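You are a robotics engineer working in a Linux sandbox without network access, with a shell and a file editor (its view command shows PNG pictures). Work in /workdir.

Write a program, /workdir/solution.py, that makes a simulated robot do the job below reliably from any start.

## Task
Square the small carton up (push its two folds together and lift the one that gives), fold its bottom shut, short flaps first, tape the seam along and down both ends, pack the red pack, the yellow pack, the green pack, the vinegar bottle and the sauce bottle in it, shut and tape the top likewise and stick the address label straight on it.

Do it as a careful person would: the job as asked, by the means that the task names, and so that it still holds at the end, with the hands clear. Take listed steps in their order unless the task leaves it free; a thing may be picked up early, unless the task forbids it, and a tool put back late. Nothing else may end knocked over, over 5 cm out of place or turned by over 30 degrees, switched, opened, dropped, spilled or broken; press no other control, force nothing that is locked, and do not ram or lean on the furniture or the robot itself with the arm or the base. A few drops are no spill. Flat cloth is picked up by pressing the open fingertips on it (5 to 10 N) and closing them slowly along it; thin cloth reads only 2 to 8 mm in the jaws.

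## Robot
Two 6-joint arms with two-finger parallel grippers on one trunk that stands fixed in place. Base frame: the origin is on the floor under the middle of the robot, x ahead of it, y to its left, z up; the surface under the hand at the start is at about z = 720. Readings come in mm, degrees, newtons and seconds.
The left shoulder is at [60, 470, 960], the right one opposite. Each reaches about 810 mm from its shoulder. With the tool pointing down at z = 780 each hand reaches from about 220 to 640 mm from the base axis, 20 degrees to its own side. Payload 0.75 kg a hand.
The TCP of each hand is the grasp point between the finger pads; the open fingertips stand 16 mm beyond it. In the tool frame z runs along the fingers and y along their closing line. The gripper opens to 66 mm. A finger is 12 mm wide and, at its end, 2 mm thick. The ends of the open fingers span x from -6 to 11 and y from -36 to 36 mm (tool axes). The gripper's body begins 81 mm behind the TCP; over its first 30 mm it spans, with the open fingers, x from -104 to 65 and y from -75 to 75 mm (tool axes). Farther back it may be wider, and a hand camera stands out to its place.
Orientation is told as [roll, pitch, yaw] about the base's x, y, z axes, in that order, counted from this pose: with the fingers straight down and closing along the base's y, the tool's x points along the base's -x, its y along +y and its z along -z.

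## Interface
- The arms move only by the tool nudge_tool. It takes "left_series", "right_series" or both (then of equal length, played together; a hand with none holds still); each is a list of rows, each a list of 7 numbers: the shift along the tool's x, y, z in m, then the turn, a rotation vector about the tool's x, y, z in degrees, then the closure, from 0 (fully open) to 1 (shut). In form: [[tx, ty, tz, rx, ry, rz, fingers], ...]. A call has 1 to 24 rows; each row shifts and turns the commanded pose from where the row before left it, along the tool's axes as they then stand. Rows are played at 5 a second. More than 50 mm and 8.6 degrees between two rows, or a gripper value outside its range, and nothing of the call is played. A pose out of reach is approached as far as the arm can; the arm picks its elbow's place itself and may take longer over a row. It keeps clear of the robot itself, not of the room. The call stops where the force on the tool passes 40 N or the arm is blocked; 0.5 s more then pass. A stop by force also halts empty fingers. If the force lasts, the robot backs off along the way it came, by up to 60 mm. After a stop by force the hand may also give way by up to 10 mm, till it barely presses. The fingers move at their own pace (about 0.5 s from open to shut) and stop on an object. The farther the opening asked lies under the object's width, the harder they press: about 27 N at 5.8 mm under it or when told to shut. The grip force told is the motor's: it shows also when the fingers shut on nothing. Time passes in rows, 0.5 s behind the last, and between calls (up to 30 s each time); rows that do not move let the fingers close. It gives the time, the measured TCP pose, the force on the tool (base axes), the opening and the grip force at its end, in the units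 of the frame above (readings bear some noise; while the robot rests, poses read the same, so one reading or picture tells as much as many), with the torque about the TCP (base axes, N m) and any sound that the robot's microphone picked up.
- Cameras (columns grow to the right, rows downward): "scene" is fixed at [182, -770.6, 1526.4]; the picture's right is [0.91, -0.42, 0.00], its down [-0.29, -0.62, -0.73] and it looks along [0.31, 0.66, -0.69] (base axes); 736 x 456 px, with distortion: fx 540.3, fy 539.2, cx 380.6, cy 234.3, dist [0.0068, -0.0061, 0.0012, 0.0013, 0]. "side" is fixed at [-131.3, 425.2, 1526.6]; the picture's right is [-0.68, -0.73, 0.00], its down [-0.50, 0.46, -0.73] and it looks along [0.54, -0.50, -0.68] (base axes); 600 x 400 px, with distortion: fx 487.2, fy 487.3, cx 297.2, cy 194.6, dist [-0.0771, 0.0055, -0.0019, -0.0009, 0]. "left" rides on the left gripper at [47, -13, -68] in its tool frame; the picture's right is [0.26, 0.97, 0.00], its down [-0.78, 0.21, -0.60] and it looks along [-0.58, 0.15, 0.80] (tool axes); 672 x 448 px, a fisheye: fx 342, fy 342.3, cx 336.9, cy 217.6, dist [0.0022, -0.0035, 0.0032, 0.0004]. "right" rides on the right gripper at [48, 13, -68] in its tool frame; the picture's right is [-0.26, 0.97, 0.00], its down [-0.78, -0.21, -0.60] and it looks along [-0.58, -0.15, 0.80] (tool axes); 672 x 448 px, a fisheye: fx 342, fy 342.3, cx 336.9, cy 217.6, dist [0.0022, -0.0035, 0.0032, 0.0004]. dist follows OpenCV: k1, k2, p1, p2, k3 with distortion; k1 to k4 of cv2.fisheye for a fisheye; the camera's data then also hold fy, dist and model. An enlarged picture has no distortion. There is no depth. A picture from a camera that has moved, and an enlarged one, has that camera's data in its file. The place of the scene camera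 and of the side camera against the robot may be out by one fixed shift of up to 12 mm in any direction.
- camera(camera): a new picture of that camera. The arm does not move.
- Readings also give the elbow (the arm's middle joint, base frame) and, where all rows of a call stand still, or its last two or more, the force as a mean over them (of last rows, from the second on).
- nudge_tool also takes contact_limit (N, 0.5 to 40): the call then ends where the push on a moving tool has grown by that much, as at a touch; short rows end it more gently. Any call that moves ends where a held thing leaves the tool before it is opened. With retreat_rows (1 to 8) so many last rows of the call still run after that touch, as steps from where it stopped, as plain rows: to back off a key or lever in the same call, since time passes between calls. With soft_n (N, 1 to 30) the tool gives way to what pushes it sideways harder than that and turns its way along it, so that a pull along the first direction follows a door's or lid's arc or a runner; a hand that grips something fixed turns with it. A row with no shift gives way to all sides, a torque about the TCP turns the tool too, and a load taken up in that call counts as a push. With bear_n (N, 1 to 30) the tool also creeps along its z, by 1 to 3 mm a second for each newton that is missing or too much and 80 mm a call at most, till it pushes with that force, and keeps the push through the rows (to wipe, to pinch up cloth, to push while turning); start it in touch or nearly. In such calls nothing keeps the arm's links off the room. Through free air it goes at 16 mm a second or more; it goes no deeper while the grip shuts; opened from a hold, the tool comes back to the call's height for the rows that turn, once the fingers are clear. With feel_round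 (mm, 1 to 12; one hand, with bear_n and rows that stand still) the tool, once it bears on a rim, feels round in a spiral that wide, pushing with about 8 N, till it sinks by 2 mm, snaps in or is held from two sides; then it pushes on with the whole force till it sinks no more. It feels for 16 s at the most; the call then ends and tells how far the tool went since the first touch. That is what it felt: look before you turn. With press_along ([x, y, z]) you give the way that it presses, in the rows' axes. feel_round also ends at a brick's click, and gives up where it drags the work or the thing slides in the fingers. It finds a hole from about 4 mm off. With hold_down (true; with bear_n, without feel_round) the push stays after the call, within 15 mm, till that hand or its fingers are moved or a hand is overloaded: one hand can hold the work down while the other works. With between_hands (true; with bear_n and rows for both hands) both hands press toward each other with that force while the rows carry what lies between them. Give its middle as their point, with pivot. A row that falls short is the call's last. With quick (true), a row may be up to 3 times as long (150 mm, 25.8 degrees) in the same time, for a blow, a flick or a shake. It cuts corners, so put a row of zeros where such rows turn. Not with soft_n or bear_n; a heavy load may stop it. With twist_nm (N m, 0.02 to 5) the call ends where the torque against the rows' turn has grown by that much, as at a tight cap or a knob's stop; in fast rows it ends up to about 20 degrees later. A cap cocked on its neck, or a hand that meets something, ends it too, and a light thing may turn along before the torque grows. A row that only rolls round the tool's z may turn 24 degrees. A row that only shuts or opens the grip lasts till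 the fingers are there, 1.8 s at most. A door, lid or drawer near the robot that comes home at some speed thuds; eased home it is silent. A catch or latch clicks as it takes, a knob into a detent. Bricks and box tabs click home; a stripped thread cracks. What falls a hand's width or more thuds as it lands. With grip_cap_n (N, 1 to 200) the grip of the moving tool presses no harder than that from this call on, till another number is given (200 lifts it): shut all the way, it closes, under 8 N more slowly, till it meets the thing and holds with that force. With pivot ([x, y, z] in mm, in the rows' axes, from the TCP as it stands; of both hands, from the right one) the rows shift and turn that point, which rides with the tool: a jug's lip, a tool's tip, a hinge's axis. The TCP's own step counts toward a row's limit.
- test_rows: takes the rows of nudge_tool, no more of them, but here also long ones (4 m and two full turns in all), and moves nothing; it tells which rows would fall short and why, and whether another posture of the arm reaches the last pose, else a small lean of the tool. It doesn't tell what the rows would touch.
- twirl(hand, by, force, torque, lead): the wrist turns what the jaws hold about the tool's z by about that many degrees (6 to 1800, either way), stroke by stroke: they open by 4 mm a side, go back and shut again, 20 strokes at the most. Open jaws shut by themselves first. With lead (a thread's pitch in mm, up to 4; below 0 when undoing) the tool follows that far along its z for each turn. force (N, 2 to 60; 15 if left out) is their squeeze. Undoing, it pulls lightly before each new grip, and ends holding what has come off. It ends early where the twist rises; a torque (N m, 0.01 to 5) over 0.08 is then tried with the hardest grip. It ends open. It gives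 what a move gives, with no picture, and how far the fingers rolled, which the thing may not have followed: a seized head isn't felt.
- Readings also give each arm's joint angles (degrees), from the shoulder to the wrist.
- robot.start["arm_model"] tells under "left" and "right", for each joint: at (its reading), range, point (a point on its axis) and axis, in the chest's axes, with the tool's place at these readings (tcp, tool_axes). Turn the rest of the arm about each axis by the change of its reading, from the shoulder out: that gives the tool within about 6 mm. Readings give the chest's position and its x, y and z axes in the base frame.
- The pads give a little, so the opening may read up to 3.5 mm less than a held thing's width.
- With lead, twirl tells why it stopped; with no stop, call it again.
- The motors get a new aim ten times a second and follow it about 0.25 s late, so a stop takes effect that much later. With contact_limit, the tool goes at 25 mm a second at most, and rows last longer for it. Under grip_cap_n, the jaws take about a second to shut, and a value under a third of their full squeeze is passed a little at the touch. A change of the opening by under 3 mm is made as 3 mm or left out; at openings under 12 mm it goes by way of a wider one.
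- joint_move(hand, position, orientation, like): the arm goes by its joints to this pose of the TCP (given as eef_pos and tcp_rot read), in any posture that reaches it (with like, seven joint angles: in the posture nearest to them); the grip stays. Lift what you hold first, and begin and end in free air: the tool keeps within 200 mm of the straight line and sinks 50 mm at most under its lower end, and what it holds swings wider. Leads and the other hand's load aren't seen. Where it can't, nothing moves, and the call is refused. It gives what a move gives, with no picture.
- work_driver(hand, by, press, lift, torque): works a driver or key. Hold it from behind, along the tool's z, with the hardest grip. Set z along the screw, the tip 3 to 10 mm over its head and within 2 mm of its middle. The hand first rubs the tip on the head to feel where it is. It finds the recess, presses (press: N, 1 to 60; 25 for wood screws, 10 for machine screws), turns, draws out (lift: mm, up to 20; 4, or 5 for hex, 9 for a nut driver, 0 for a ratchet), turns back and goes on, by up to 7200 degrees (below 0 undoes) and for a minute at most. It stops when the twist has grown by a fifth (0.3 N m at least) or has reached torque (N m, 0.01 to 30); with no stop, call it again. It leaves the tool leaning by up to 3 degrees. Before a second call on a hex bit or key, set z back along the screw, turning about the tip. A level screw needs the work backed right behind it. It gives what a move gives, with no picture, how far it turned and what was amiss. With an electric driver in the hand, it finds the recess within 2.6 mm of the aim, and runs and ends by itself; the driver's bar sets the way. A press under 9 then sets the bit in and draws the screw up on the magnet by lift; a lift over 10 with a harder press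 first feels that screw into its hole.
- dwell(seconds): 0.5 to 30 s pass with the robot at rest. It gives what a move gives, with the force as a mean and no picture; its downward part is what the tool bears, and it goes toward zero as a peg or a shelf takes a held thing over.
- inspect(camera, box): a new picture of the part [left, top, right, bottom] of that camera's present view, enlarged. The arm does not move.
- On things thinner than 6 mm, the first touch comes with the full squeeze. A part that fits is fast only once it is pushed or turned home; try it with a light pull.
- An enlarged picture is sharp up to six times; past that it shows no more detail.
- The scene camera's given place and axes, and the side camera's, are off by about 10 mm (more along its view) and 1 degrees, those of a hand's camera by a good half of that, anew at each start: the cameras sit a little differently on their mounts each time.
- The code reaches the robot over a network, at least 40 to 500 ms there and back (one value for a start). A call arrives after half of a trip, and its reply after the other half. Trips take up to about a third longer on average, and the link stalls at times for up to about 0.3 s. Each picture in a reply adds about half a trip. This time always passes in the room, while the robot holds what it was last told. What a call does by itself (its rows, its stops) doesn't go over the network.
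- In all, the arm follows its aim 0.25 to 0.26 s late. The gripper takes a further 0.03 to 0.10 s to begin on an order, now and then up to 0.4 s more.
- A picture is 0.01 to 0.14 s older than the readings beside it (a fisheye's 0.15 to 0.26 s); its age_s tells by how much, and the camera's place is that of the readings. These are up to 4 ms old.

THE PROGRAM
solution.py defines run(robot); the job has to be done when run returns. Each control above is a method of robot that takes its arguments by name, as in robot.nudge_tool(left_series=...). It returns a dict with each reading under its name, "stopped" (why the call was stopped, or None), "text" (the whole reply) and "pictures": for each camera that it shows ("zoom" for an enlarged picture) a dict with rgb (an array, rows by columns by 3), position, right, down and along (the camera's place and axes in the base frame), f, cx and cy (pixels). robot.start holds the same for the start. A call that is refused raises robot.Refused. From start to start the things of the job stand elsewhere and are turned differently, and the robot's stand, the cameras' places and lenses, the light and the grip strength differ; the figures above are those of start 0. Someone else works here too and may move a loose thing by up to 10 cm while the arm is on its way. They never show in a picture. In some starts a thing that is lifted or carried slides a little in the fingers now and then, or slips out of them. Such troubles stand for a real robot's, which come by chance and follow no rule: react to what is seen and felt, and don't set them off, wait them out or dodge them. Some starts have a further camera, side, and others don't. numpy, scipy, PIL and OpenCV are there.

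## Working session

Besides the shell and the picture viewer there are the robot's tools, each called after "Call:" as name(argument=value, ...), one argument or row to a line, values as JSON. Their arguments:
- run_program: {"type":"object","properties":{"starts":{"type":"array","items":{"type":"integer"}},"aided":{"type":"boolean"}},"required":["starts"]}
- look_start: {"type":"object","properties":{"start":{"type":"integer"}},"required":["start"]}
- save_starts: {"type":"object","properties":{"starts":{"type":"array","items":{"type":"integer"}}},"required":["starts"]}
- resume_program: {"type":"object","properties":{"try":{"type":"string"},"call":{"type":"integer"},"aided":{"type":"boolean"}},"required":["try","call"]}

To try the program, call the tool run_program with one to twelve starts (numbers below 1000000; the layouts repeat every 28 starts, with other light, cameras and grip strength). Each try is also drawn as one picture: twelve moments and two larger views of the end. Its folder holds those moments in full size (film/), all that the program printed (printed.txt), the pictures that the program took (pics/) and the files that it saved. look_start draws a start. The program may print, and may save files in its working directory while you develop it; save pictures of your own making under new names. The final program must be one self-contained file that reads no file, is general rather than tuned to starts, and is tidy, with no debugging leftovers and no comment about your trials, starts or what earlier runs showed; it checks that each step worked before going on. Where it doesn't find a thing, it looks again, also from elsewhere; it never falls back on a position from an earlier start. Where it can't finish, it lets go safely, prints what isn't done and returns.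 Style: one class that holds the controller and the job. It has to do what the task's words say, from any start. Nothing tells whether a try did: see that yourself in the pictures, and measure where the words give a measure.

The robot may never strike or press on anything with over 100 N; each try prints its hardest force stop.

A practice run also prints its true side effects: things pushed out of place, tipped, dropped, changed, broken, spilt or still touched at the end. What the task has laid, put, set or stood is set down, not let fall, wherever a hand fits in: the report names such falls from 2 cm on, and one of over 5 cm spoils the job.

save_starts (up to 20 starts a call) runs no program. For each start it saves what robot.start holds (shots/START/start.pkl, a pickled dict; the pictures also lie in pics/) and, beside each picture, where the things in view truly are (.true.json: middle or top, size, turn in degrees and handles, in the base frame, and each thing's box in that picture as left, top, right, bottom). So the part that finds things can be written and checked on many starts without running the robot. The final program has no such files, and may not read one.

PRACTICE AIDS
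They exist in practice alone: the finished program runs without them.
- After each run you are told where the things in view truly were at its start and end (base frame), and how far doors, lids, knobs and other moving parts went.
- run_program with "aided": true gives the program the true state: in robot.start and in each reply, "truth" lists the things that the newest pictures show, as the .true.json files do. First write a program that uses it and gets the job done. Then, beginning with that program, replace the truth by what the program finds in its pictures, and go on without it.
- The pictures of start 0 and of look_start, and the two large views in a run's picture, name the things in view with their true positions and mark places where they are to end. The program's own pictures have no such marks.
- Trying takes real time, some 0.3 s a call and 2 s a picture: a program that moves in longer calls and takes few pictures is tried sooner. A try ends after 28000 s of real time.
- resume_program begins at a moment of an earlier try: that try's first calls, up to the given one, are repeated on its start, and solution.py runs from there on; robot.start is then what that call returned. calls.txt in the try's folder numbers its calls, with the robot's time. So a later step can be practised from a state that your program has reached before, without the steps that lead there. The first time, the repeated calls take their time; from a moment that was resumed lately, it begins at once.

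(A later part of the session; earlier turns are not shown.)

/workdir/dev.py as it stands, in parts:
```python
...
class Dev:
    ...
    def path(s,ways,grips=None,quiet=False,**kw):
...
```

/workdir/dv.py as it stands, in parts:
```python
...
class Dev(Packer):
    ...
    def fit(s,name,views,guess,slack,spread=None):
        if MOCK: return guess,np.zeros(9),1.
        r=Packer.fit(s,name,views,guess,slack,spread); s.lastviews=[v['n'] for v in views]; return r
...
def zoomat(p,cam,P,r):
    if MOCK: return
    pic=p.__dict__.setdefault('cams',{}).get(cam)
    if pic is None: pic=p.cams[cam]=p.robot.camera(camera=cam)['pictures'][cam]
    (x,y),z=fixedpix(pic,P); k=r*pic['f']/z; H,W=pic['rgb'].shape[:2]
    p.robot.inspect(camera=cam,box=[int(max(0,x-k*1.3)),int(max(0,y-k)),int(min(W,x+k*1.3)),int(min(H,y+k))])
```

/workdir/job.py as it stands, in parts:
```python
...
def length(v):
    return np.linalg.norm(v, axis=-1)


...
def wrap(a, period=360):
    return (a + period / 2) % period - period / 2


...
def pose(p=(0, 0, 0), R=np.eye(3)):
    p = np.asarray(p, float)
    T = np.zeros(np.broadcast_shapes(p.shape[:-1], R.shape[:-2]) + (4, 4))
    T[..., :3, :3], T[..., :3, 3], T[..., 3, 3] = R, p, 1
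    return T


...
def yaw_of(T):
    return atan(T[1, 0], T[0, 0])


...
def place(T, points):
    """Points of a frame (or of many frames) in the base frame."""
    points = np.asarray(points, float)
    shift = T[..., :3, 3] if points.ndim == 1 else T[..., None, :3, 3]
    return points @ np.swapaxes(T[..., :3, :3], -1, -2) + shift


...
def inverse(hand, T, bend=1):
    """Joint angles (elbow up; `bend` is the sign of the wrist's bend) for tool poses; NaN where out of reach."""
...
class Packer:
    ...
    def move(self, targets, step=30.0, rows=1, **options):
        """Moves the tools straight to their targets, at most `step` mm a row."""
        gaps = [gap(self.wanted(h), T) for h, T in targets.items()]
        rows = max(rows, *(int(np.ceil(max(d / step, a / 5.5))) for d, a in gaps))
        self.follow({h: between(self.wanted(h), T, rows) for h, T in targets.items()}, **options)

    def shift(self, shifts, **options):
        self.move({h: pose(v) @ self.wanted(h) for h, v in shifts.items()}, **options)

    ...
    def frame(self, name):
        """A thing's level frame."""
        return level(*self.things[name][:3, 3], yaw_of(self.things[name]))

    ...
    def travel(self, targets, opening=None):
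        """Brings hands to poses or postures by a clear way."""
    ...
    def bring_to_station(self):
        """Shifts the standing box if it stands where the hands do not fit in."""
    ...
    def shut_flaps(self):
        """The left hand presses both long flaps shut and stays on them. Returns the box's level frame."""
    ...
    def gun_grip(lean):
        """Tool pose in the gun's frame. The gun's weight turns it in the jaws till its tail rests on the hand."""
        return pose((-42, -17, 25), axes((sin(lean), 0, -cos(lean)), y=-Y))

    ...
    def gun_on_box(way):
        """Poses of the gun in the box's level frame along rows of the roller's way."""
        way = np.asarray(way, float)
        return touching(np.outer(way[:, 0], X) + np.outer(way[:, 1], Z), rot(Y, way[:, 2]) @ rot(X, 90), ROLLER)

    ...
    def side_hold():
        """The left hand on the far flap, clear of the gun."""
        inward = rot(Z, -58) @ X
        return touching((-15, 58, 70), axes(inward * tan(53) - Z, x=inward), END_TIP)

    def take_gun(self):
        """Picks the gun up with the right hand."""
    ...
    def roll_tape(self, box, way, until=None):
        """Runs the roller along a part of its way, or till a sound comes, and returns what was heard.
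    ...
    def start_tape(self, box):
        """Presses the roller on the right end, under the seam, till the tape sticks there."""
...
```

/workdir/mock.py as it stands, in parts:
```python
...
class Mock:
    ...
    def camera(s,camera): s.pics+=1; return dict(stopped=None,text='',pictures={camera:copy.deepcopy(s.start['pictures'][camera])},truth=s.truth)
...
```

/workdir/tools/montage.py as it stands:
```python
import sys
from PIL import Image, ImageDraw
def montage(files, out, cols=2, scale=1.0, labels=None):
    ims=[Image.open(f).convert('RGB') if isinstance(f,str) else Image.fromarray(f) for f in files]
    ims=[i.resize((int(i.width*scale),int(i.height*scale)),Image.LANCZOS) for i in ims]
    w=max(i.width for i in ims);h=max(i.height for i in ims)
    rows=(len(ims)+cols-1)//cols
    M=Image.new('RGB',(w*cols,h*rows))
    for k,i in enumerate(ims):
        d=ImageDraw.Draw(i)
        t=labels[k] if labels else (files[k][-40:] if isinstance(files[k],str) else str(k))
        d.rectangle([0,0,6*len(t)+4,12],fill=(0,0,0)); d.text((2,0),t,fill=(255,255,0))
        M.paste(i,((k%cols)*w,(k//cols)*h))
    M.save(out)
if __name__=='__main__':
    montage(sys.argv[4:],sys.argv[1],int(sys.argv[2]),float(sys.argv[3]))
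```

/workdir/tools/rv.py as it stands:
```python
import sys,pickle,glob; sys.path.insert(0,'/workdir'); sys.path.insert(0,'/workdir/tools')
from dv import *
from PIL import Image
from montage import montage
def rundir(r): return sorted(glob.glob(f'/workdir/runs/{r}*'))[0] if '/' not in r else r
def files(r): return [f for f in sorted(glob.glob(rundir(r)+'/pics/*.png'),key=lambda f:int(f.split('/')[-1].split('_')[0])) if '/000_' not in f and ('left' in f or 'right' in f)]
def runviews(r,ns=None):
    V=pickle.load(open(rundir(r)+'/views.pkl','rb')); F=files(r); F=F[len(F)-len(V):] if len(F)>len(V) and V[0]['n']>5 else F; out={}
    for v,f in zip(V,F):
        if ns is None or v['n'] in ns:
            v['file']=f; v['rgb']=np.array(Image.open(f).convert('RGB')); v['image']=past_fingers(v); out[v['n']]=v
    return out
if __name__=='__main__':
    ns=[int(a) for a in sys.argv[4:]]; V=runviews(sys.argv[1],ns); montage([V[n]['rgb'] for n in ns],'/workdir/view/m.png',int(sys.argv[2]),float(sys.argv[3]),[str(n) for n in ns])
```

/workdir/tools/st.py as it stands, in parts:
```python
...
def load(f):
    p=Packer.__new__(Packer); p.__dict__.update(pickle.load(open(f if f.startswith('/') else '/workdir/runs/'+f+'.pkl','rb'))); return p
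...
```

View /workdir/view/m.png

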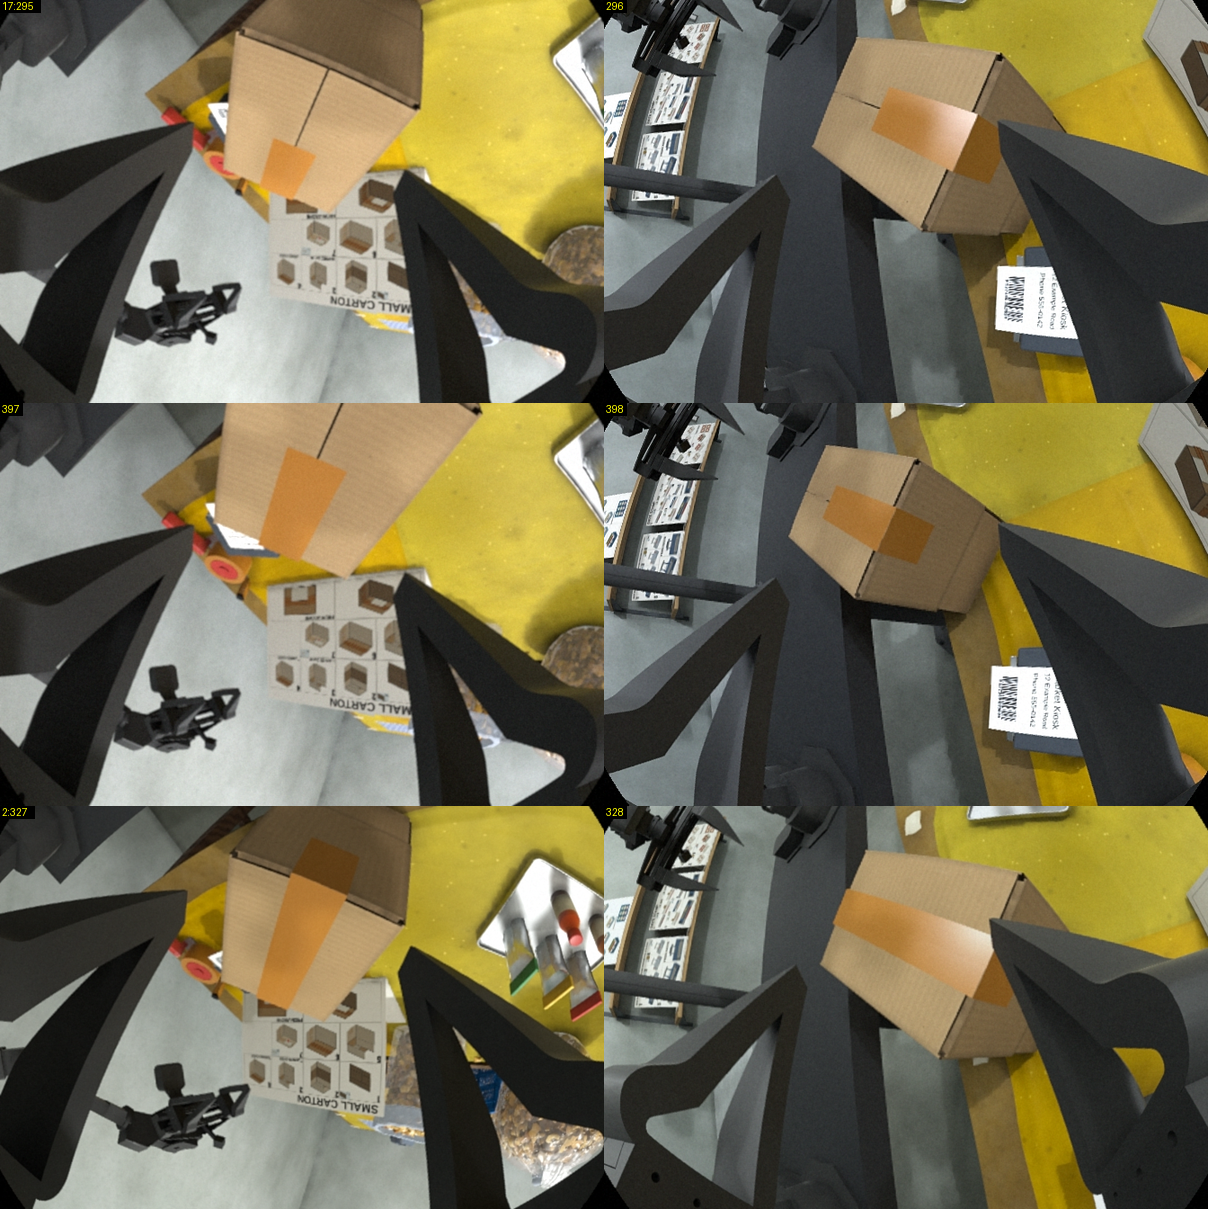

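```bash
cd /workdir
tools/sol <<'E'
@guard
def run(robot):
    p=Dev(robot,'/workdir/runs/102_start17/s4.pkl')
    p.bring_to_station(); p.take_gun(); box=p.shut_flaps(); p.start_tape(box)
    p.roll_tape(box, TAPE_WAY['up']); p.roll_tape(box, TAPE_WAY['along'])
    p.shift({'left': 8 * Z}, rows=4, push={'left': NO_PUSH})
    p.shift({'left': 30 * Z}, opening={'left': 16})
    p.travel({'left': pose(35 * Z) @ box @ p.side_hold()})
    p.move({'left': box @ p.side_hold()}, rows=5)
    p.move({'left': box @ p.side_hold()}, rows=3, push={'left': (-20 * Z, TIP)})
    p.roll_tape(box, TAPE_WAY['on'][:3])
    def shot():
        for c in ('scene','left'): p.robot.camera(camera=c)
        zoomat(p,'scene',place(box,(-20,0,90)),90)
    shot()
    print('harder'); p.roll_tape(box,[(-31,83,56,0,-11),(-36,83,55,0,-11),(-37,83,55,0,-14),(-42,83,54,0,-14)])
    shot()
    print('back'); p.roll_tape(box,[(-40,95,56,0,0),(15,95,70,0,0),(14,83,70,0,-6),(12,83,69,0,-11),(0,83,66,0,-11),(-12,83,62,0,-11),(-24,83,58,0,-11),(-36,83,54,0,-11),(-48,83,51,0,-11),(-60,83,47,0,-11)])
    shot()
E
```

```text
(no output)
```

Call:
resume_program(
  try="102_start17",
  call=211,
  aided=true,
)

```text
start 17: the program ran to its end; ended at 472 s after 71 calls; force stops 0; side effects: sampler back bottom is still touched; post gun is still touched; picture: runs/103_start17/film.png
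truly, at the start (base frame, mm): small carton middle [420.0, 18.0, 722.0], turned -77.0 degrees; red pack middle [547.0, 380.0, 782.0], turned 129.0 degrees; small carton inside top [359.0, 4.0, 798.0], turned -77.0 degrees; yellow pack middle [491.0, 330.0, 782.0], turned 132.0 degrees; green pack middle [435.0, 280.0, 782.0], turned 135.0 degrees; vinegar bottle middle [462.0, 431.0, 772.0], turned 132.0 degrees; sauce bottle middle [394.0, 371.0, 772.0], turned 132.0 degrees; address label middle [452.0, -312.0, 795.0], turned -102.0 degrees; small carton left bottom flap middle [312.0, 29.0, 728.0], turned to 0.0 degrees (shut 90.0, open 0.0); small carton front bottom flap middle [316.0, -6.0, 722.0], turned to 0.0 degrees (shut 90.0, open 0.0); small carton back bottom flap middle [350.0, -152.0, 731.0], turned to 0.0 degrees (shut 90.0, open 0.0); small carton left wall middle [412.0, 52.0, 728.0], turned to 2.0 degrees (shut 90.0, open 0.0); small carton right bottom flap middle [362.0, -186.0, 724.0], turned to -0.0 degrees (shut 90.0, open 0.0); small carton back wall middle [454.0, -128.0, 731.0], turned to 178.0 degrees (shut 90.0, open 0.0); small carton left top flap middle [512.0, 75.0, 728.0], turned to 0.0 degrees (shut 90.0, open 0.0); small carton front top flap middle [523.0, 42.0, 722.0], turned to 0.0 degrees (shut 90.0, open 0.0)
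truly, at the end (base frame, mm): small carton middle [329.0, -152.0, 864.0], turned -42.0 degrees; red pack middle [547.0, 380.0, 782.0], turned 129.0 degrees; small carton inside top [381.0, -95.0, 926.0], turned -42.0 degrees; yellow pack middle [491.0, 330.0, 782.0], turned 132.0 degrees; green pack middle [435.0, 280.0, 782.0], turned 135.0 degrees; vinegar bottle middle [462.0, 431.0, 772.0], turned 132.0 degrees; sauce bottle middle [394.0, 371.0, 772.0], turned 132.0 degrees; address label middle [452.0, -312.0, 795.0], turned -102.0 degrees; small carton back bottom flap middle [407.0, -67.0, 932.0], turned to 90.3 degrees (shut 90.0, open 0.0); red tape gun middle [297.0, -9.0, 1082.0], turned -40.0 degrees; small carton back wall middle [433.0, -38.0, 864.0], turned to 90.1 degrees (shut 90.0, open 0.0); small carton left bottom flap middle [327.0, -45.0, 928.0], turned to 90.0 degrees (shut 90.0, open 0.0); small carton front bottom flap middle [355.0, -124.0, 932.0], turned to 90.3 degrees (shut 90.0, open 0.0); small carton right bottom flap middle [435.0, -145.0, 928.0], turned to 90.0 degrees (shut 90.0, open 0.0); small carton left wall middle [299.0, -20.0, 864.0], turned to 89.9 degrees (shut 90.0, open 0.0); small carton right wall middle [464.0, -170.0, 864.0], turned to 89.9 degrees (shut 90.0, open 0.0)
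truly, parts that move: small carton left bottom flap turns from 90 (shut) to 0 (open) degrees: 0 at the start, 0 to 99 on the way, 90 at the end; small carton front bottom flap turns from 90 (shut) to 0 (open) degrees: 0 at the start, 0 to 90.3 on the way, 90.3 at the end; small carton back bottom flap turns from 90 (shut) to 0 (open) degrees: 0 at the start, 0 to 90.3 on the way, 90.3 at the end; small carton left wall turns from 90 (shut) to 0 (open) degrees: 2 at the start, 2 to 135 on the way, 89.9 at the end; small carton right bottom flap turns from 90 (shut) to 0 (open) degrees: -0 at the start, -0 to 99.3 on the way, 90 at the end; small carton back wall turns from 90 (shut) to 0 (open) degrees: 178 at the start, 45 to 178 on the way, 90.1 at the end; small carton left top flap turns from 90 (shut) to 0 (open) degrees: 0 at the start, 0 to 0 on the way, 0 at the end; small carton front top flap turns from 90 (shut) to 0 (open) degrees: 0 at the start, 0 to 3.3 on the way, 1.8 at the end
```

```bash
cd /workdir; cut -c1-120 runs/103_start17/log.txt | tail -26; ls runs/103_start17/pics | tail -9; python3 tools/montage.py view/m.png 3 .6 $(ls runs/103_start17/pics/*.png | tail -9)
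```

```text
      243 [124  72  82  -3   0] 0 roller [111.4   1.3  73.6] F [ 0 -3 -6] w 22.6 | 329, -152, 864] -42 90
      244 [122  88  82   0   0] 0 roller [120.4   0.6  92.9] F [-2 -5 -8] w 21.8 | 329, -152, 864] -42 90
      245 [104  89  82   0   0] 0 roller [104.2   1.   91.3] F [ 2  7 -1] w 21.8 | 329, -152, 864] -42 90
      246 [103  83  82   0  -6] -2 roller [104.5  -0.6  85.8] F [1 4 2] w 21.8 | 329, -152, 864] -42 90 heard: rip
      247 [100  83  82   0  -9] -3 roller [102.9  -2.9  86. ] F [ 1  0 -1] w 21.8 | 329, -152, 864] -42 90
      248 [70 83 81  0 -9] -3 roller [73.5 -2.1 85.7] F [2 5 4] w 21.8 | 329, -152, 864] -42 90 heard: rip
      249 [40 83 78  0 -9] -3 roller [41.6 -5.4 85.9] F [0 0 0] w 21.8 | 329, -152, 864] -42 90 heard: rip
      256 [38 83 78  0 -9] -4 roller [39.9 -6.9 86.1] F [ 1 -4 -1] w 21.8 | 329, -152, 864] -42 90
      257 [ 5 83 67  0 -9] -4 roller [ 0.9 -1.7 85.4] F [ 2 -4  0] w 21.8 | 329, -152, 864] -42 90 heard: rip
      258 [-30  83  56   0  -8] -5 roller [-35.4  -0.2  84.3] F [ 4 -5  0] w 21.8 | 329, -152, 864] -42 90 heard: rip
harder
      263 [-31  83  56   0 -11] -6 roller [-36.6   0.3  83.9] F [ 3 -3  3] w 21.8 | 329, -152, 864] -42 90
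      264 [-36  83  55   0 -11] -6 roller [-40.3  -0.5  83.6] F [ 4 -4  2] w 21.8 | 329, -152, 864] -42 90
      265 [-37  83  55   0 -14] -6 roller [-43.5   0.   82.1] F [ 4 -3  6] w 21.8 | 329, -152, 864] -42 90
      266 [-42  83  54   0 -14] -5 roller [-48.9  -0.5  80.2] F [ 4 -4  6] w 21.8 | 329, -152, 864] -42 90 heard: rip
back
      270 [-40  95  56   0   0] 0 roller [-37.7  -0.1  95.9] F [-1  0 -7] w 21.8 | 329, -152, 864] -42 90
      271 [15 95 70  0  0] 0 roller [21.3  0.8 97.7] F [-2  7 -1] w 21.8 | 329, -152, 864] -42 90
      272 [14 83 70  0 -6] -2 roller [13.3  0.3 85.3] F [-1  6  4] w 21.8 | 329, -152, 864] -42 90 heard: snap, rip
      273 [ 12  83  69   0 -11] -4 roller [12.1 -0.5 85.5] F [ 2 -5  3] w 21.8 | 329, -152, 864] -42 90
      274 [  0  83  66   0 -11] -5 roller [-2.9 -0.8 85.1] F [ 2 -4  3] w 21.8 | 329, -152, 864] -42 90
      275 [-12  83  62   0 -11] -5 roller [-15.9   0.1  84.7] F [ 3 -3  2] w 21.8 | 329, -152, 864] -42 90 heard: rip
      276 [-24  83  58   0 -11] -6 roller [-29.5  -1.4  84.3] F [ 3 -4  3] w 21.8 | 329, -152, 864] -42 90 heard: rip
      277 [-36  83  54   0 -11] -6 roller [-42.    0.7  83.2] F [ 5 -4  2] w 21.8 | 329, -152, 864] -42 90
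      278 [-48  83  51   0 -11] -6 roller [-54.6  -0.2  82.4] F [ 4 -4  2] w 21.8 | 329, -152, 864] -42 90 heard: rip
      279 [-60  83  47   0 -11] -6 roller [-67.2  -0.3  80.6] F [ 5 -4  3] w 21.8 | 329, -152, 864] -42 90 heard: rip
305_left.png
306_zoom.json
306_zoom.png
317_scene.json
317_scene.png
318_left.json
318_left.png
319_zoom.json
319_zoom.png
```

View /workdir/view/m.png

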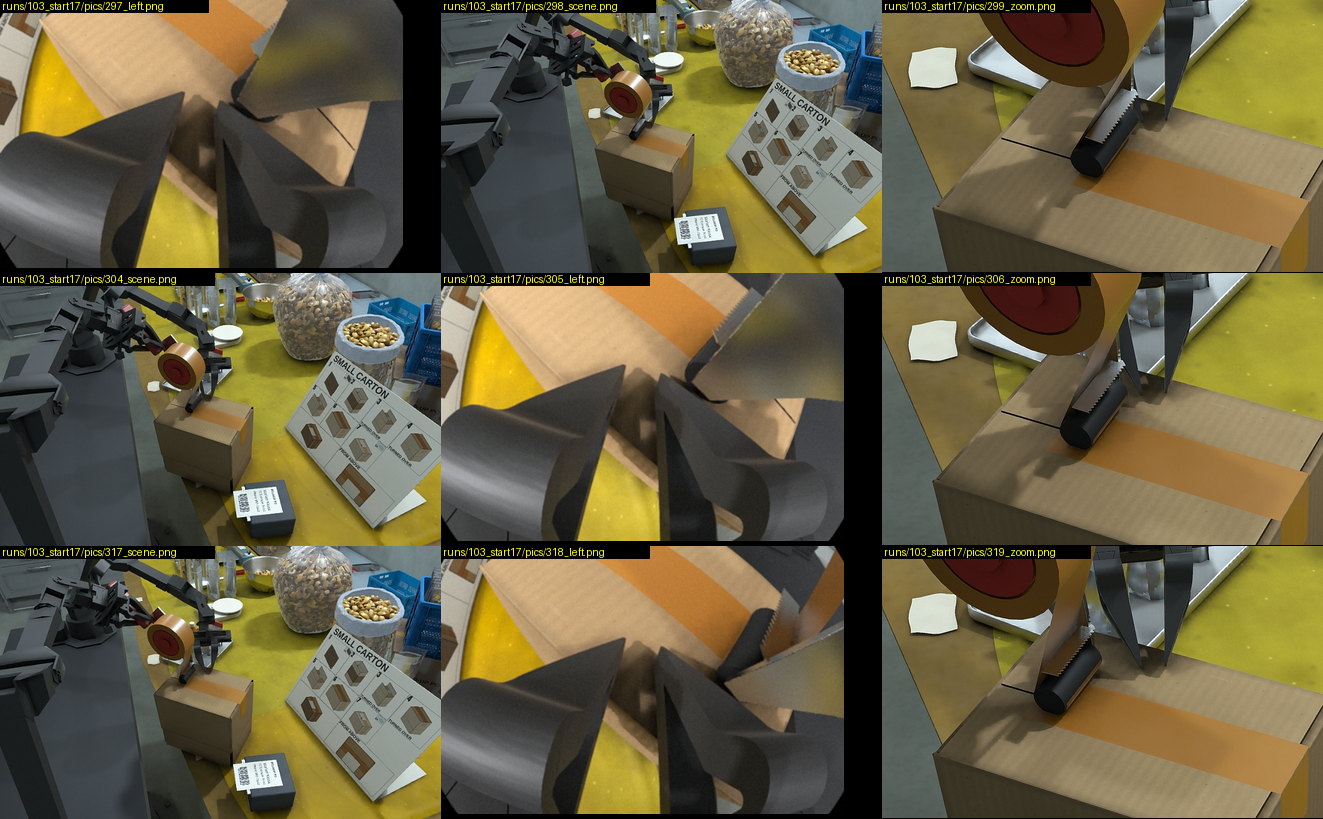

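```bash
cd /workdir; sed -n '/^== 4/,/^Trouble/p' runs/102_start9/log.txt | cut -c1-110 | tail -7; python3 - <<'E'
import sys; sys.path.insert(0,'/workdir/tools')
from st import *
p=load('102_start9/s4'); box=p.frame('box'); print(box[:3,3],yaw_of(box))
way=sum(TAPE_WAY.values(),[]); T=box@p.gun_on_box(way)@p.gun_grip(52); q=inverse('right',T)
d=length(place(T,[0,0,-HAND])-[60,-470,960])
for w,qq,dd in zip(way,q,d): print(w,qq,round(605.85-dd))
E
```

```text
      259 [ 5 83 67  0 -9] -3 roller [ 2.1  0.4 83.9] F [ 3 -4  2] w 21.9 | 301, -147, 864] -43 90 heard: rip
      260 [-30  83  56   0  -8] -3 roller [-35.2  -0.4  82.3] F [ 4 -5  1] w 21.9 | 301, -147, 864] -43 90 hea
      261 [-62  83  47   0  -8] -3 roller [-69.3  -1.   79.6] F [ 5 -5  0] w 21.9 | 301, -147, 864] -43 90 hea
      262 [-98  83  37   0  -8] -1 roller [-107.5   -0.8   75. ] F [ 7 -5  0] w 22.2 | 301, -147, 864] -43 90 
      263 [-116   83   32    0   -1] -1 roller [-120.1   -2.2   80.1] F [ 7 -5 -6] w 21.9 | 301, -147, 864] -4
   at call 263 in drive < follow < roll_tape < roll_tape < tape_seam
Trouble in taping the bottom: a pose is out of the right arm's reach
[355.7 -87.4 864.9] -42.06440151389815
(175, 135, 82, 0, 0) [ 29.2   7.4  64.9   5.7  69.4 -21.6] 65
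(152, 100, 82, 0, 0) [ 32.5   4.1  76.1   3.8  61.3 -18.8] 94
(150, 12, 82, 0, 0) [ 32.8   3.7  93.5   4.5  44.3 -20. ] 150
(134, 12, 82, 0, 0) [ 35.2   2.9  94.5   2.4  44.  -16.6] 153
(124, 12, 82, -6, 0) [ 36.7   2.5  94.9   1.   43.8 -14.5] 155
(124, 14, 82, -8, 0) [ 36.7   2.5  94.6   1.   44.2 -14.5] 153
(124, 18, 82, -10, 0) [ 36.7   2.4  94.    1.   44.9 -14.4] 151
(124, 24, 82, -12, 0) [ 36.7   2.3  92.9   1.   46.1 -14.4] 148
(124, 56, 82, -8, 0) [ 36.7   2.1  87.1   0.9  52.1 -14.3] 128
(124, 72, 82, -3, 0) [ 36.7   2.2  83.9   0.9  55.2 -14.2] 118
(122, 88, 82, 0, 0) [ 37.    2.4  80.5   0.6  58.3 -13.8] 108
(104, 89, 82, 0, 0) [ 39.8   1.8  81.1  -1.4  58.4 -10.6] 109
(103, 83, 82, 0, -6) [ 39.9   1.7  82.4  -1.6  57.2 -10.4] 113
(100, 83, 82, 0, -9) [40.4  1.6 82.5 -1.9 57.2 -9.8] 113
(70, 83, 81, 0, -9) [46.   1.  83.3 -7.  57.4 -3.3] 116
(40, 83, 78, 0, -9) [ 53.5   1.3  83.3 -15.2  58.6   5.1] 116
(38, 83, 78, 0, -9) [ 53.9   1.3  83.2 -15.4  58.7   5.4] 116
(5, 83, 67, 0, -9) [ 68.3   5.5  80.6 -33.6  65.2  18.8] 108
(-30, 83, 56, 0, -8) [ 80.3  13.9  74.  -46.6  74.9  26. ] 89
(-62, 83, 47, 0, -8) [ 88.1  23.8  64.6 -54.3  83.8  27.1] 65
(-98, 83, 37, 0, -8) [ 94.7  37.8  48.7 -61.8  93.8  23. ] 32
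(-116, 83, 32, 0, -1) [ 97.3  47.   36.3 -66.   98.9  17.8] 14
(-131, 70, 30, 0, 0) [ 98.8  54.5  26.4 -68.  101.6  14.6] 5
(-128, 58, 30, 1, 0) [ 98.6  52.3  33.  -67.2  99.7  18.6] 11
(-124, 55, 30, 7, 0) [ 98.3  50.8  36.5 -66.9  98.7  20.3] 15
(-124, 52, 30, 8, 0) [ 98.3  50.7  37.2 -66.9  98.5  20.9] 15
(-124, 6, 30, 8, 0) [ 98.3  51.3  44.8 -65.9  95.2  28.5] 26
(-124, 8, 38, 7, 0) [ 96.3  43.   52.9 -60.8  90.3  32.6] 40
(-124, 10, 46, 7, 0) [ 93.7  35.4  60.  -55.7  84.9  35.5] 54
(-124, 12, 52, 8, 0) [ 91.4  30.   64.8 -51.9  80.5  36.9] 65
(-125, 12, 58, 9, 0) [ 88.8  25.1  69.5 -47.8  75.8  37.9] 77
(-142, 14, 52, 0, 0) [ 92.9  33.   59.4 -51.6  83.2  35.9] 53
(-146, 70, 54, 0, 0) [ 92.4  32.9  47.7 -49.6  89.5  27.5] 30
(-136, 116, 62, 0, 0) [ 87.8  27.   44.4 -42.7  90.   22.7] 25
(0, 130, 72, 0, 0) [ 64.9   5.8  69.6 -25.7  71.8  11.6] 77
(120, 140, 80, 0, 0) [ 39.1   4.2  68.2  -2.5  68.5 -12.2] 73
```

```bash
cd /workdir; for s in 1 2 11 21; do echo "# $s"; grep -E '^==|(saw|MISS) box' runs/102_start$s/log.txt | sed -E 's/^== ([0-9]+) .*/[\1]/; s/ +(saw|MISS) box (\[[^]]*\]) ([0-9.]+) at .* err (\[[^]]*\]) ([-0-9.]+) sh ([-0-9]+).*/\2 \3 \4 \5 sh\6;/' | tr '\n' ' ' | sed -E 's/ +/ /g'; echo; done
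```

```text
# 1
[0] [1] [101, 102] 0.28 [3.2 4.9 1.8] 0.0 sh-1; [2] [107, 108] 0.15 [4.7 7.8 0.5] -1.7 sh-2; [132, 133] 0.26 [11.3 -4.3 0. ] 0.7 sh7; [3] [137, 138] 0.17 [ 8.7 -2.9 -0.3] -0.2 sh8; [210, 211] 0.22 [ 1.1 6.2 -0.8] 0.7 sh8; [4] [218, 219] 0.17 [-2.1 9.7 -1.2] 0.4 sh8; [239, 240] 0.22 [-1.8 8.4 -1.4] 0.4 sh8; [256] 0.29 [-4.3 5.7 1. ] -0.5 sh8; [326, 327] 0.24 [-1.4 5.5 5.8] -0.1 sh8; [5] [333, 334] 0.27 [-4.8 5.2 2.5] -2.8 sh8; [355, 356] 0.23 [ 2.8 -6.8 1.1] -0.3 sh8; [361, 362] 0.13 [ 4.9 -6.9 -0.4] -1.7 sh8; [386, 387] 0.16 [ 8. -2.1 -0.7] 1.0 sh8; [6] [465] 0.23 [ 9.2 -3.6 -1.1] 0.5 sh8; [7] [553] 0.23 [ 9.1 -3.5 -0.7] 0.6 sh8; [8] [644] 0.24 [ 9.3 -3.8 -0.5] 0.7 sh8; [9] [706] 0.23 [ 9.7 -5. 0.3] 0.6 sh8; [10] [766] 0.23 [ 9.9 -4.2 -0. ] 0.6 sh8; [11] [788, 789] 0.10 [11.7 -6.3 0.4] -0.8 sh8; [792, 793] 0.17 [ 5.9 -2.2 -1.5] 1.2 sh8; [863, 864] 0.22 [ 5.5 -0.8 1.1] -0.0 sh8; [12] [879] 0.33 [-1. -0.5 1.5] -0.9 sh8; [951, 952] 0.25 [-2.1 1.5 5.1] 0.0 sh8; [13] [14] == end call 1042 t 1662 cpu 67 
# 2
[0] [1] [97, 98] 0.30 [-2.4 0.8 2.7] -0.6 sh-1; [2] [104, 105] 0.23 [-2.9 2.6 3.8] -2.8 sh-2; [129, 130] 0.26 [ 7.4 -2.5 -1.3] -0.0 sh7; [3] [134, 135] 0.19 [ 6.4 -2.6 -1.4] -0.3 sh8; [206, 207] 0.23 [-4.7 8. 0.3] -0.5 sh8; [4] [214, 215] 0.17 [-3.4 7.9 1.2] 0.1 sh8; [237, 238] 0.20 [-6.7 11.7 2.2] -1.3 sh8; [256] 0.32 [-14.3 14.2 3. ] -1.3 sh8; [327, 328] 0.26 [-8.7 9.2 6.9] -0.9 sh8; [336, 337] 0.18 [-5.9 9.4 -3. ] -0.4 sh8; [363] 0.29 [ 1.4 -1.4 4.1] -0.8 sh8; [367, 370] 0.25 [ 5.1 -3.4 6.4] -0.6 sh8; [392, 393] 0.18 [-6.6 9.2 -1.5] -0.3 sh8; [416] 0.28 [ 1. -1.2 3.4] -0.9 sh8; [420, 423] 0.24 [ 5.2 -3.6 7.1] -0.6 sh8; 
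# 11
[0] [1] [116, 117] 0.33 [5.1 7.4 3.3] 0.8 sh-1; [2] [122, 123] 0.25 [5.4 7.9 2.8] 0.5 sh-2; [146, 147] 0.28 [5.5 7. 2. ] 0.4 sh1; [153, 154] 0.28 [7.1 6.8 1.1] 1.6 sh1; [176, 177] 0.26 [2.6 7.5 0.7] 1.4 sh-1; [3] [182, 183] 0.21 [2.1 5.1 0.2] 1.3 sh-1; [259, 260] 0.25 [8.2 2.8 0.8] 1.2 sh-1; [4] [267, 268] 0.24 [7.1 5.2 2. ] 0.8 sh-1; [290, 291] 0.25 [7.7 5.7 0.7] 0.2 sh-1; [308] 0.41 [4.5 7.8 2. ] 0.2 sh-1; [377, 378] 0.33 [5.2 6.5 4.5] -0.1 sh-1; [5] [384, 385] 0.29 [ 8.6 -0. 2.3] 1.1 sh-1; [406, 407] 0.31 [3.9 7.5 1. ] 0.5 sh-1; [412, 413] 0.28 [6.4 7.8 0.6] 0.7 sh-1; [437, 438] 0.25 [2.1 4.5 1.8] 0.4 sh-1; [6] [477] 0.27 [3.6 5.2 0.9] 0.2 sh-1; [7] [543] 0.26 [3.3 5.3 0.5] 0.2 sh-1; [8] [607] 0.31 [3.4 5.6 0.7] 0.3 sh-1; [9] [663] 0.30 [2.3 6.5 0.9] 0.4 sh-1; [10] [733] 0.28 [2.4 6.7 1.2] 0.2 sh-1; [11] [759, 760] 0.17 [ 2.5 4.8 -0.3] 0.3 sh-1; [829, 830] 0.28 [1.9 4.2 1.1] 1.2 sh-1; [12] [846] 0.44 [0.4 5.8 3.1] 0.6 sh-1; [920, 921] 0.30 [2.8 4.6 4.7] 0.5 sh-1; [13] [14] == end call 1008 t 1438 cpu 61 
# 21
[0] [1] [98, 99] 0.32 [-3.8 -1.1 4.7] -0.7 sh-2; [2] [105, 106] 0.28 [-3. -1.5 4.9] -1.2 sh-2; [128, 129] 0.28 [-5. 1.3 1.2] 0.0 sh-3; [3] [133, 134] 0.21 [-5.5 -0.4 -0.1] 0.5 sh-3; [206, 207] 0.24 [ 1.3 -3.4 -0.4] -1.3 sh-3; [4] [227] 0.37 [-2.6 -0.8 3.9] -1.1 sh-3; [295, 296] 0.31 [ 0.7 -3.7 6.5] -0.4 sh-3; [5] [302, 303] 0.32 [ 2.1 -3.7 3.3] -1.3 sh-3; [325, 326] 0.28 [-4.5 -2.2 2.9] -1.0 sh-3; [332, 333] 0.28 [-2.6 -3.6 3. ] -1.7 sh-3; [357, 358] 0.23 [-6.5 -3.6 1.5] -0.5 sh-3; [6] [400] 0.26 [-2. -5.9 -0.3] -0.7 sh-3; [7] [460] 0.26 [-2.7 -6.4 -1.3] -0.8 sh-3; [8] [521] 0.27 [-2.9 -6.6 -1.8] -0.7 sh-3; [9] [593] 0.27 [-5.2 -3.6 -1.6] -0.4 sh-3; [10] [643] 0.28 [-3.9 -3.8 -1.1] -0.7 sh-3; [11] [666, 667] 0.15 [-5.5 -0.9 0.4] 1.4 sh-3; [736, 737] 0.27 [-6.1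 -4.2 -0.4] 0.3 sh-3; [12] [752] 0.38 [-4. -4.4 1.9] -0.5 sh-3; [824, 825] 0.28 [-4.6 -5.2 6. ] -0.4 sh-3; [833, 834] 0.25 [-5.3 -3.4 2.1] 0.9 sh-3; [854] 0.29 [-1. -6.6 5. ] -0.4 sh-3; [921, 922] 0.29 [-5.9 -3.2 5.5] -0.8 sh-3; [13] [14] == end call 1012 t 1726 cpu 62 
```

```bash
cd /workdir; cat > tools/boxfit.py <<'E'
import sys,re; sys.path.insert(0,'/workdir/tools')
from rv import *
from st import load
def cases(run,first=3):
    step=0
    for l in open(rundir(run)+'/log.txt'):
        if l.startswith('== ') and l[3].isdigit(): step=int(l.split()[1])
        if l.startswith('Trouble') and step>1: return
        m=re.match(r' +(saw|MISS) box (\[.*?\])',l)
        if m and step>=first: yield step,eval(m.group(2))
def trial(run,zs):
    C=list(cases(run)); V=runviews(run+'/' if 0 else run,{n for _,c in C for n in c}); p=load(rundir(run)+'/s2'); out=[]
    for step,c in C:
        v=[V[n] for n in c]; l=v[-1]; t=l['truth'].get('small carton')
        if not t: continue
        p.things=dict(l['things']); p.flaps=l['flaps'].copy(); p.shapes=l['shapes']; p.shear=0.
        G=p.things['box'].copy(); G[2,3]=t['centre'][2]+zs[1]
        up=np.abs(G[2,:3]).round()
        T,ch,sup=p.fit('box',v,G,5,np.r_[5*(1-up)+zs[0]*up,2.5*up])
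        e=place(T,(0,75,0))-t['centre']; out.append((step,len(c),sup,*e,wrap(yaw_of(T)-t['yaw'],180)))
    return np.array(out)
if __name__=='__main__':
  for run in sys.argv[1:]:
    for zs in ((2,0),(.3,0)):
        o=trial(run,zs); m=np.median(o[:,3:],0); d=o[:,3:]-m
        print(run,zs,'median',m,'sd',d.std(0),'max',np.abs(d).max(0),'sup',o[:,2].min().round(2))
        if zs[0]<1: print('    ',' '.join(f"{int(a[0])}/{int(a[1])}:{b[0]:.0f},{b[1]:.0f},{b[3]:.1f}" for a,b in zip(o,d)))
E
python3 tools/boxfit.py 102_start1 102_start2 > /tmp/a.txt & python3 tools/boxfit.py 102_start11 102_start21; wait; cat /tmp/a.txt
```

```text
Traceback (most recent call last):
  File "/workdir/tools/boxfit.py", line 25, in <module>
    o=trial(run,zs); m=np.median(o[:,3:],0); d=o[:,3:]-m
  File "/workdir/tools/boxfit.py", line 12, in trial
    C=list(cases(run)); V=runviews(run+'/' if 0 else run,{n for _,c in C for n in c}); p=load(rundir(run)+'/s2'); out=[]
                                                                                         ~~~~^^^^^^^^^^^^^^^^^^^
  File "/workdir/tools/st.py", line 4, in load
    p=Packer.__new__(Packer); p.__dict__.update(pickle.load(open(f if f.startswith('/') else '/workdir/runs/'+f+'.pkl','rb'))); return p
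                                                            ~~~~^^^^^^^^^^^^^^^^^^^^^^^^^^^^^^^^^^^^^^^^^^^^^^^^^^^^^^^^^^^^
FileNotFoundError: [Errno 2] No such file or directory: '/workdir/runs/102_start11/s2'
Traceback (most recent call last):
  File "/workdir/tools/boxfit.py", line 25, in <module>
    o=trial(run,zs); m=np.median(o[:,3:],0); d=o[:,3:]-m
  File "/workdir/tools/boxfit.py", line 12, in trial
    C=list(cases(run)); V=runviews(run+'/' if 0 else run,{n for _,c in C for n in c}); p=load(rundir(run)+'/s2'); out=[]
                                                                                         ~~~~^^^^^^^^^^^^^^^^^^^
  File "/workdir/tools/st.py", line 4, in load
    p=Packer.__new__(Packer); p.__dict__.update(pickle.load(open(f if f.startswith('/') else '/workdir/runs/'+f+'.pkl','rb'))); return p
                                                            ~~~~^^^^^^^^^^^^^^^^^^^^^^^^^^^^^^^^^^^^^^^^^^^^^^^^^^^^^^^^^^^^
FileNotFoundError: [Errno 2] No such file or directory: '/workdir/runs/102_start1/s2'
```

```bash
cd /workdir; sed -i "s#load(rundir(run)+'/s2')#load(run+'/s2')#" tools/boxfit.py; sed -i "s#def rundir(r): return sorted(glob.glob(f'/workdir/runs/{r}\*'))\[0\]#def rundir(r): return sorted(glob.glob(f'/workdir/runs/{r}*'))[0]#" tools/rv.py; python3 tools/boxfit.py 102_start1 102_start2 > /tmp/a.txt & python3 tools/boxfit.py 102_start11 102_start21; wait; cat /tmp/a.txt
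```

```text
102_start11 (2, 0) median [3.3 5.6 1.5 0.2] sd [ 1.9  1.3 22.5  0.7] max [ 3.9  3.5 73.4  2.2] sup 0.1
102_start11 (0.3, 0) median [3.5 5.5 0.2 0.1] sd [ 2.   1.8 22.9  0.7] max [ 3.8  6.6 74.8  2.2] sup 0.1
     3/2:-1,-0,1.2 3/2:4,-2,1.2 4/2:3,1,0.8 4/2:3,2,-0.0 4/1:4,1,-0.1 4/2:-0,1,-0.4 5/2:3,-7,-0.2 5/2:1,-1,-2.2 5/2:4,0,-0.3 5/2:-0,-1,-0.2 6/1:0,0,0.0 7/1:-0,0,-0.1 8/1:0,1,0.0 9/1:-0,1,0.0 10/1:-0,1,-0.1 11/2:-2,-1,0.3 11/2:-0,-2,0.8 12/1:2,-2,0.3 12/2:-2,-2,0.5
102_start21 (2, 0) median [-3.  -4.2  1.4 -0.8] sd [ 1.6  1.8 23.8  0.6] max [ 3.7  3.8 74.5  1.3] sup 0.15
102_start21 (0.3, 0) median [-3.1 -4.8  0.1 -0.8] sd [ 2.5  1.6 24.1  0.6] max [ 7.   4.4 74.9  1.2] sup 0.15
     3/2:-2,4,1.2 3/2:2,3,-0.2 4/1:7,2,-0.5 4/2:2,3,-0.4 5/2:3,-1,0.9 5/2:-0,-1,0.5 5/2:2,-0,-1.2 5/2:-2,-1,0.2 6/1:0,1,0.1 7/1:0,0,0.0 8/1:-0,0,0.1 9/1:-0,1,-0.2 10/1:1,0,-0.1 11/2:-2,-1,-0.6 11/2:-0,-1,0.7 12/1:2,-2,-0.4 12/2:-4,-1,0.4
102_start1 (2, 0) median [ 1.9  0.6 -0.2  0.1] sd [ 2.5  1.8 22.1  0.8] max [ 6.5  3.8 75.1  2.4] sup 0.08
102_start1 (0.3, 0) median [ 1.9  0.7 -0.   0. ] sd [ 2.5  1.7 22.5  0.8] max [ 6.5  3.9 75.   2.5] sup 0.08
     3/2:6,-4,-0.3 3/2:6,-1,0.4 4/2:3,2,-0.2 4/2:3,1,0.2 4/1:-3,3,-0.6 4/2:-1,3,-0.9 5/2:1,-0,-0.2 5/2:1,-2,-2.5 5/2:3,1,-1.4 5/2:2,-1,0.6 6/1:-1,2,0.4 7/1:-1,2,0.5 8/1:-1,2,0.5 9/1:-0,0,0.5 10/1:-0,1,0.5 11/2:0,-2,0.8 11/2:-0,-0,0.6 11/2:0,-1,-0.5 12/1:-3,-1,-1.0 12/2:-1,-1,-0.7
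102_start2 (2, 0) median [ 1.1  1.3  1.7 -0.8] sd [3.1 2.8 1.4 0.6] max [5.1 5.1 3.  1. ] sup 0.18
102_start2 (0.3, 0) median [ 1.1  1.5  0.1 -0.8] sd [3.  2.5 0.2 0.6] max [4.8 5.  0.5 1.1] sup 0.18
     3/2:5,-5,0.3 3/2:1,-2,0.4 4/2:2,-1,0.8 4/2:-1,2,-0.3 4/1:-2,2,-1.1 4/2:-4,1,-0.6
```

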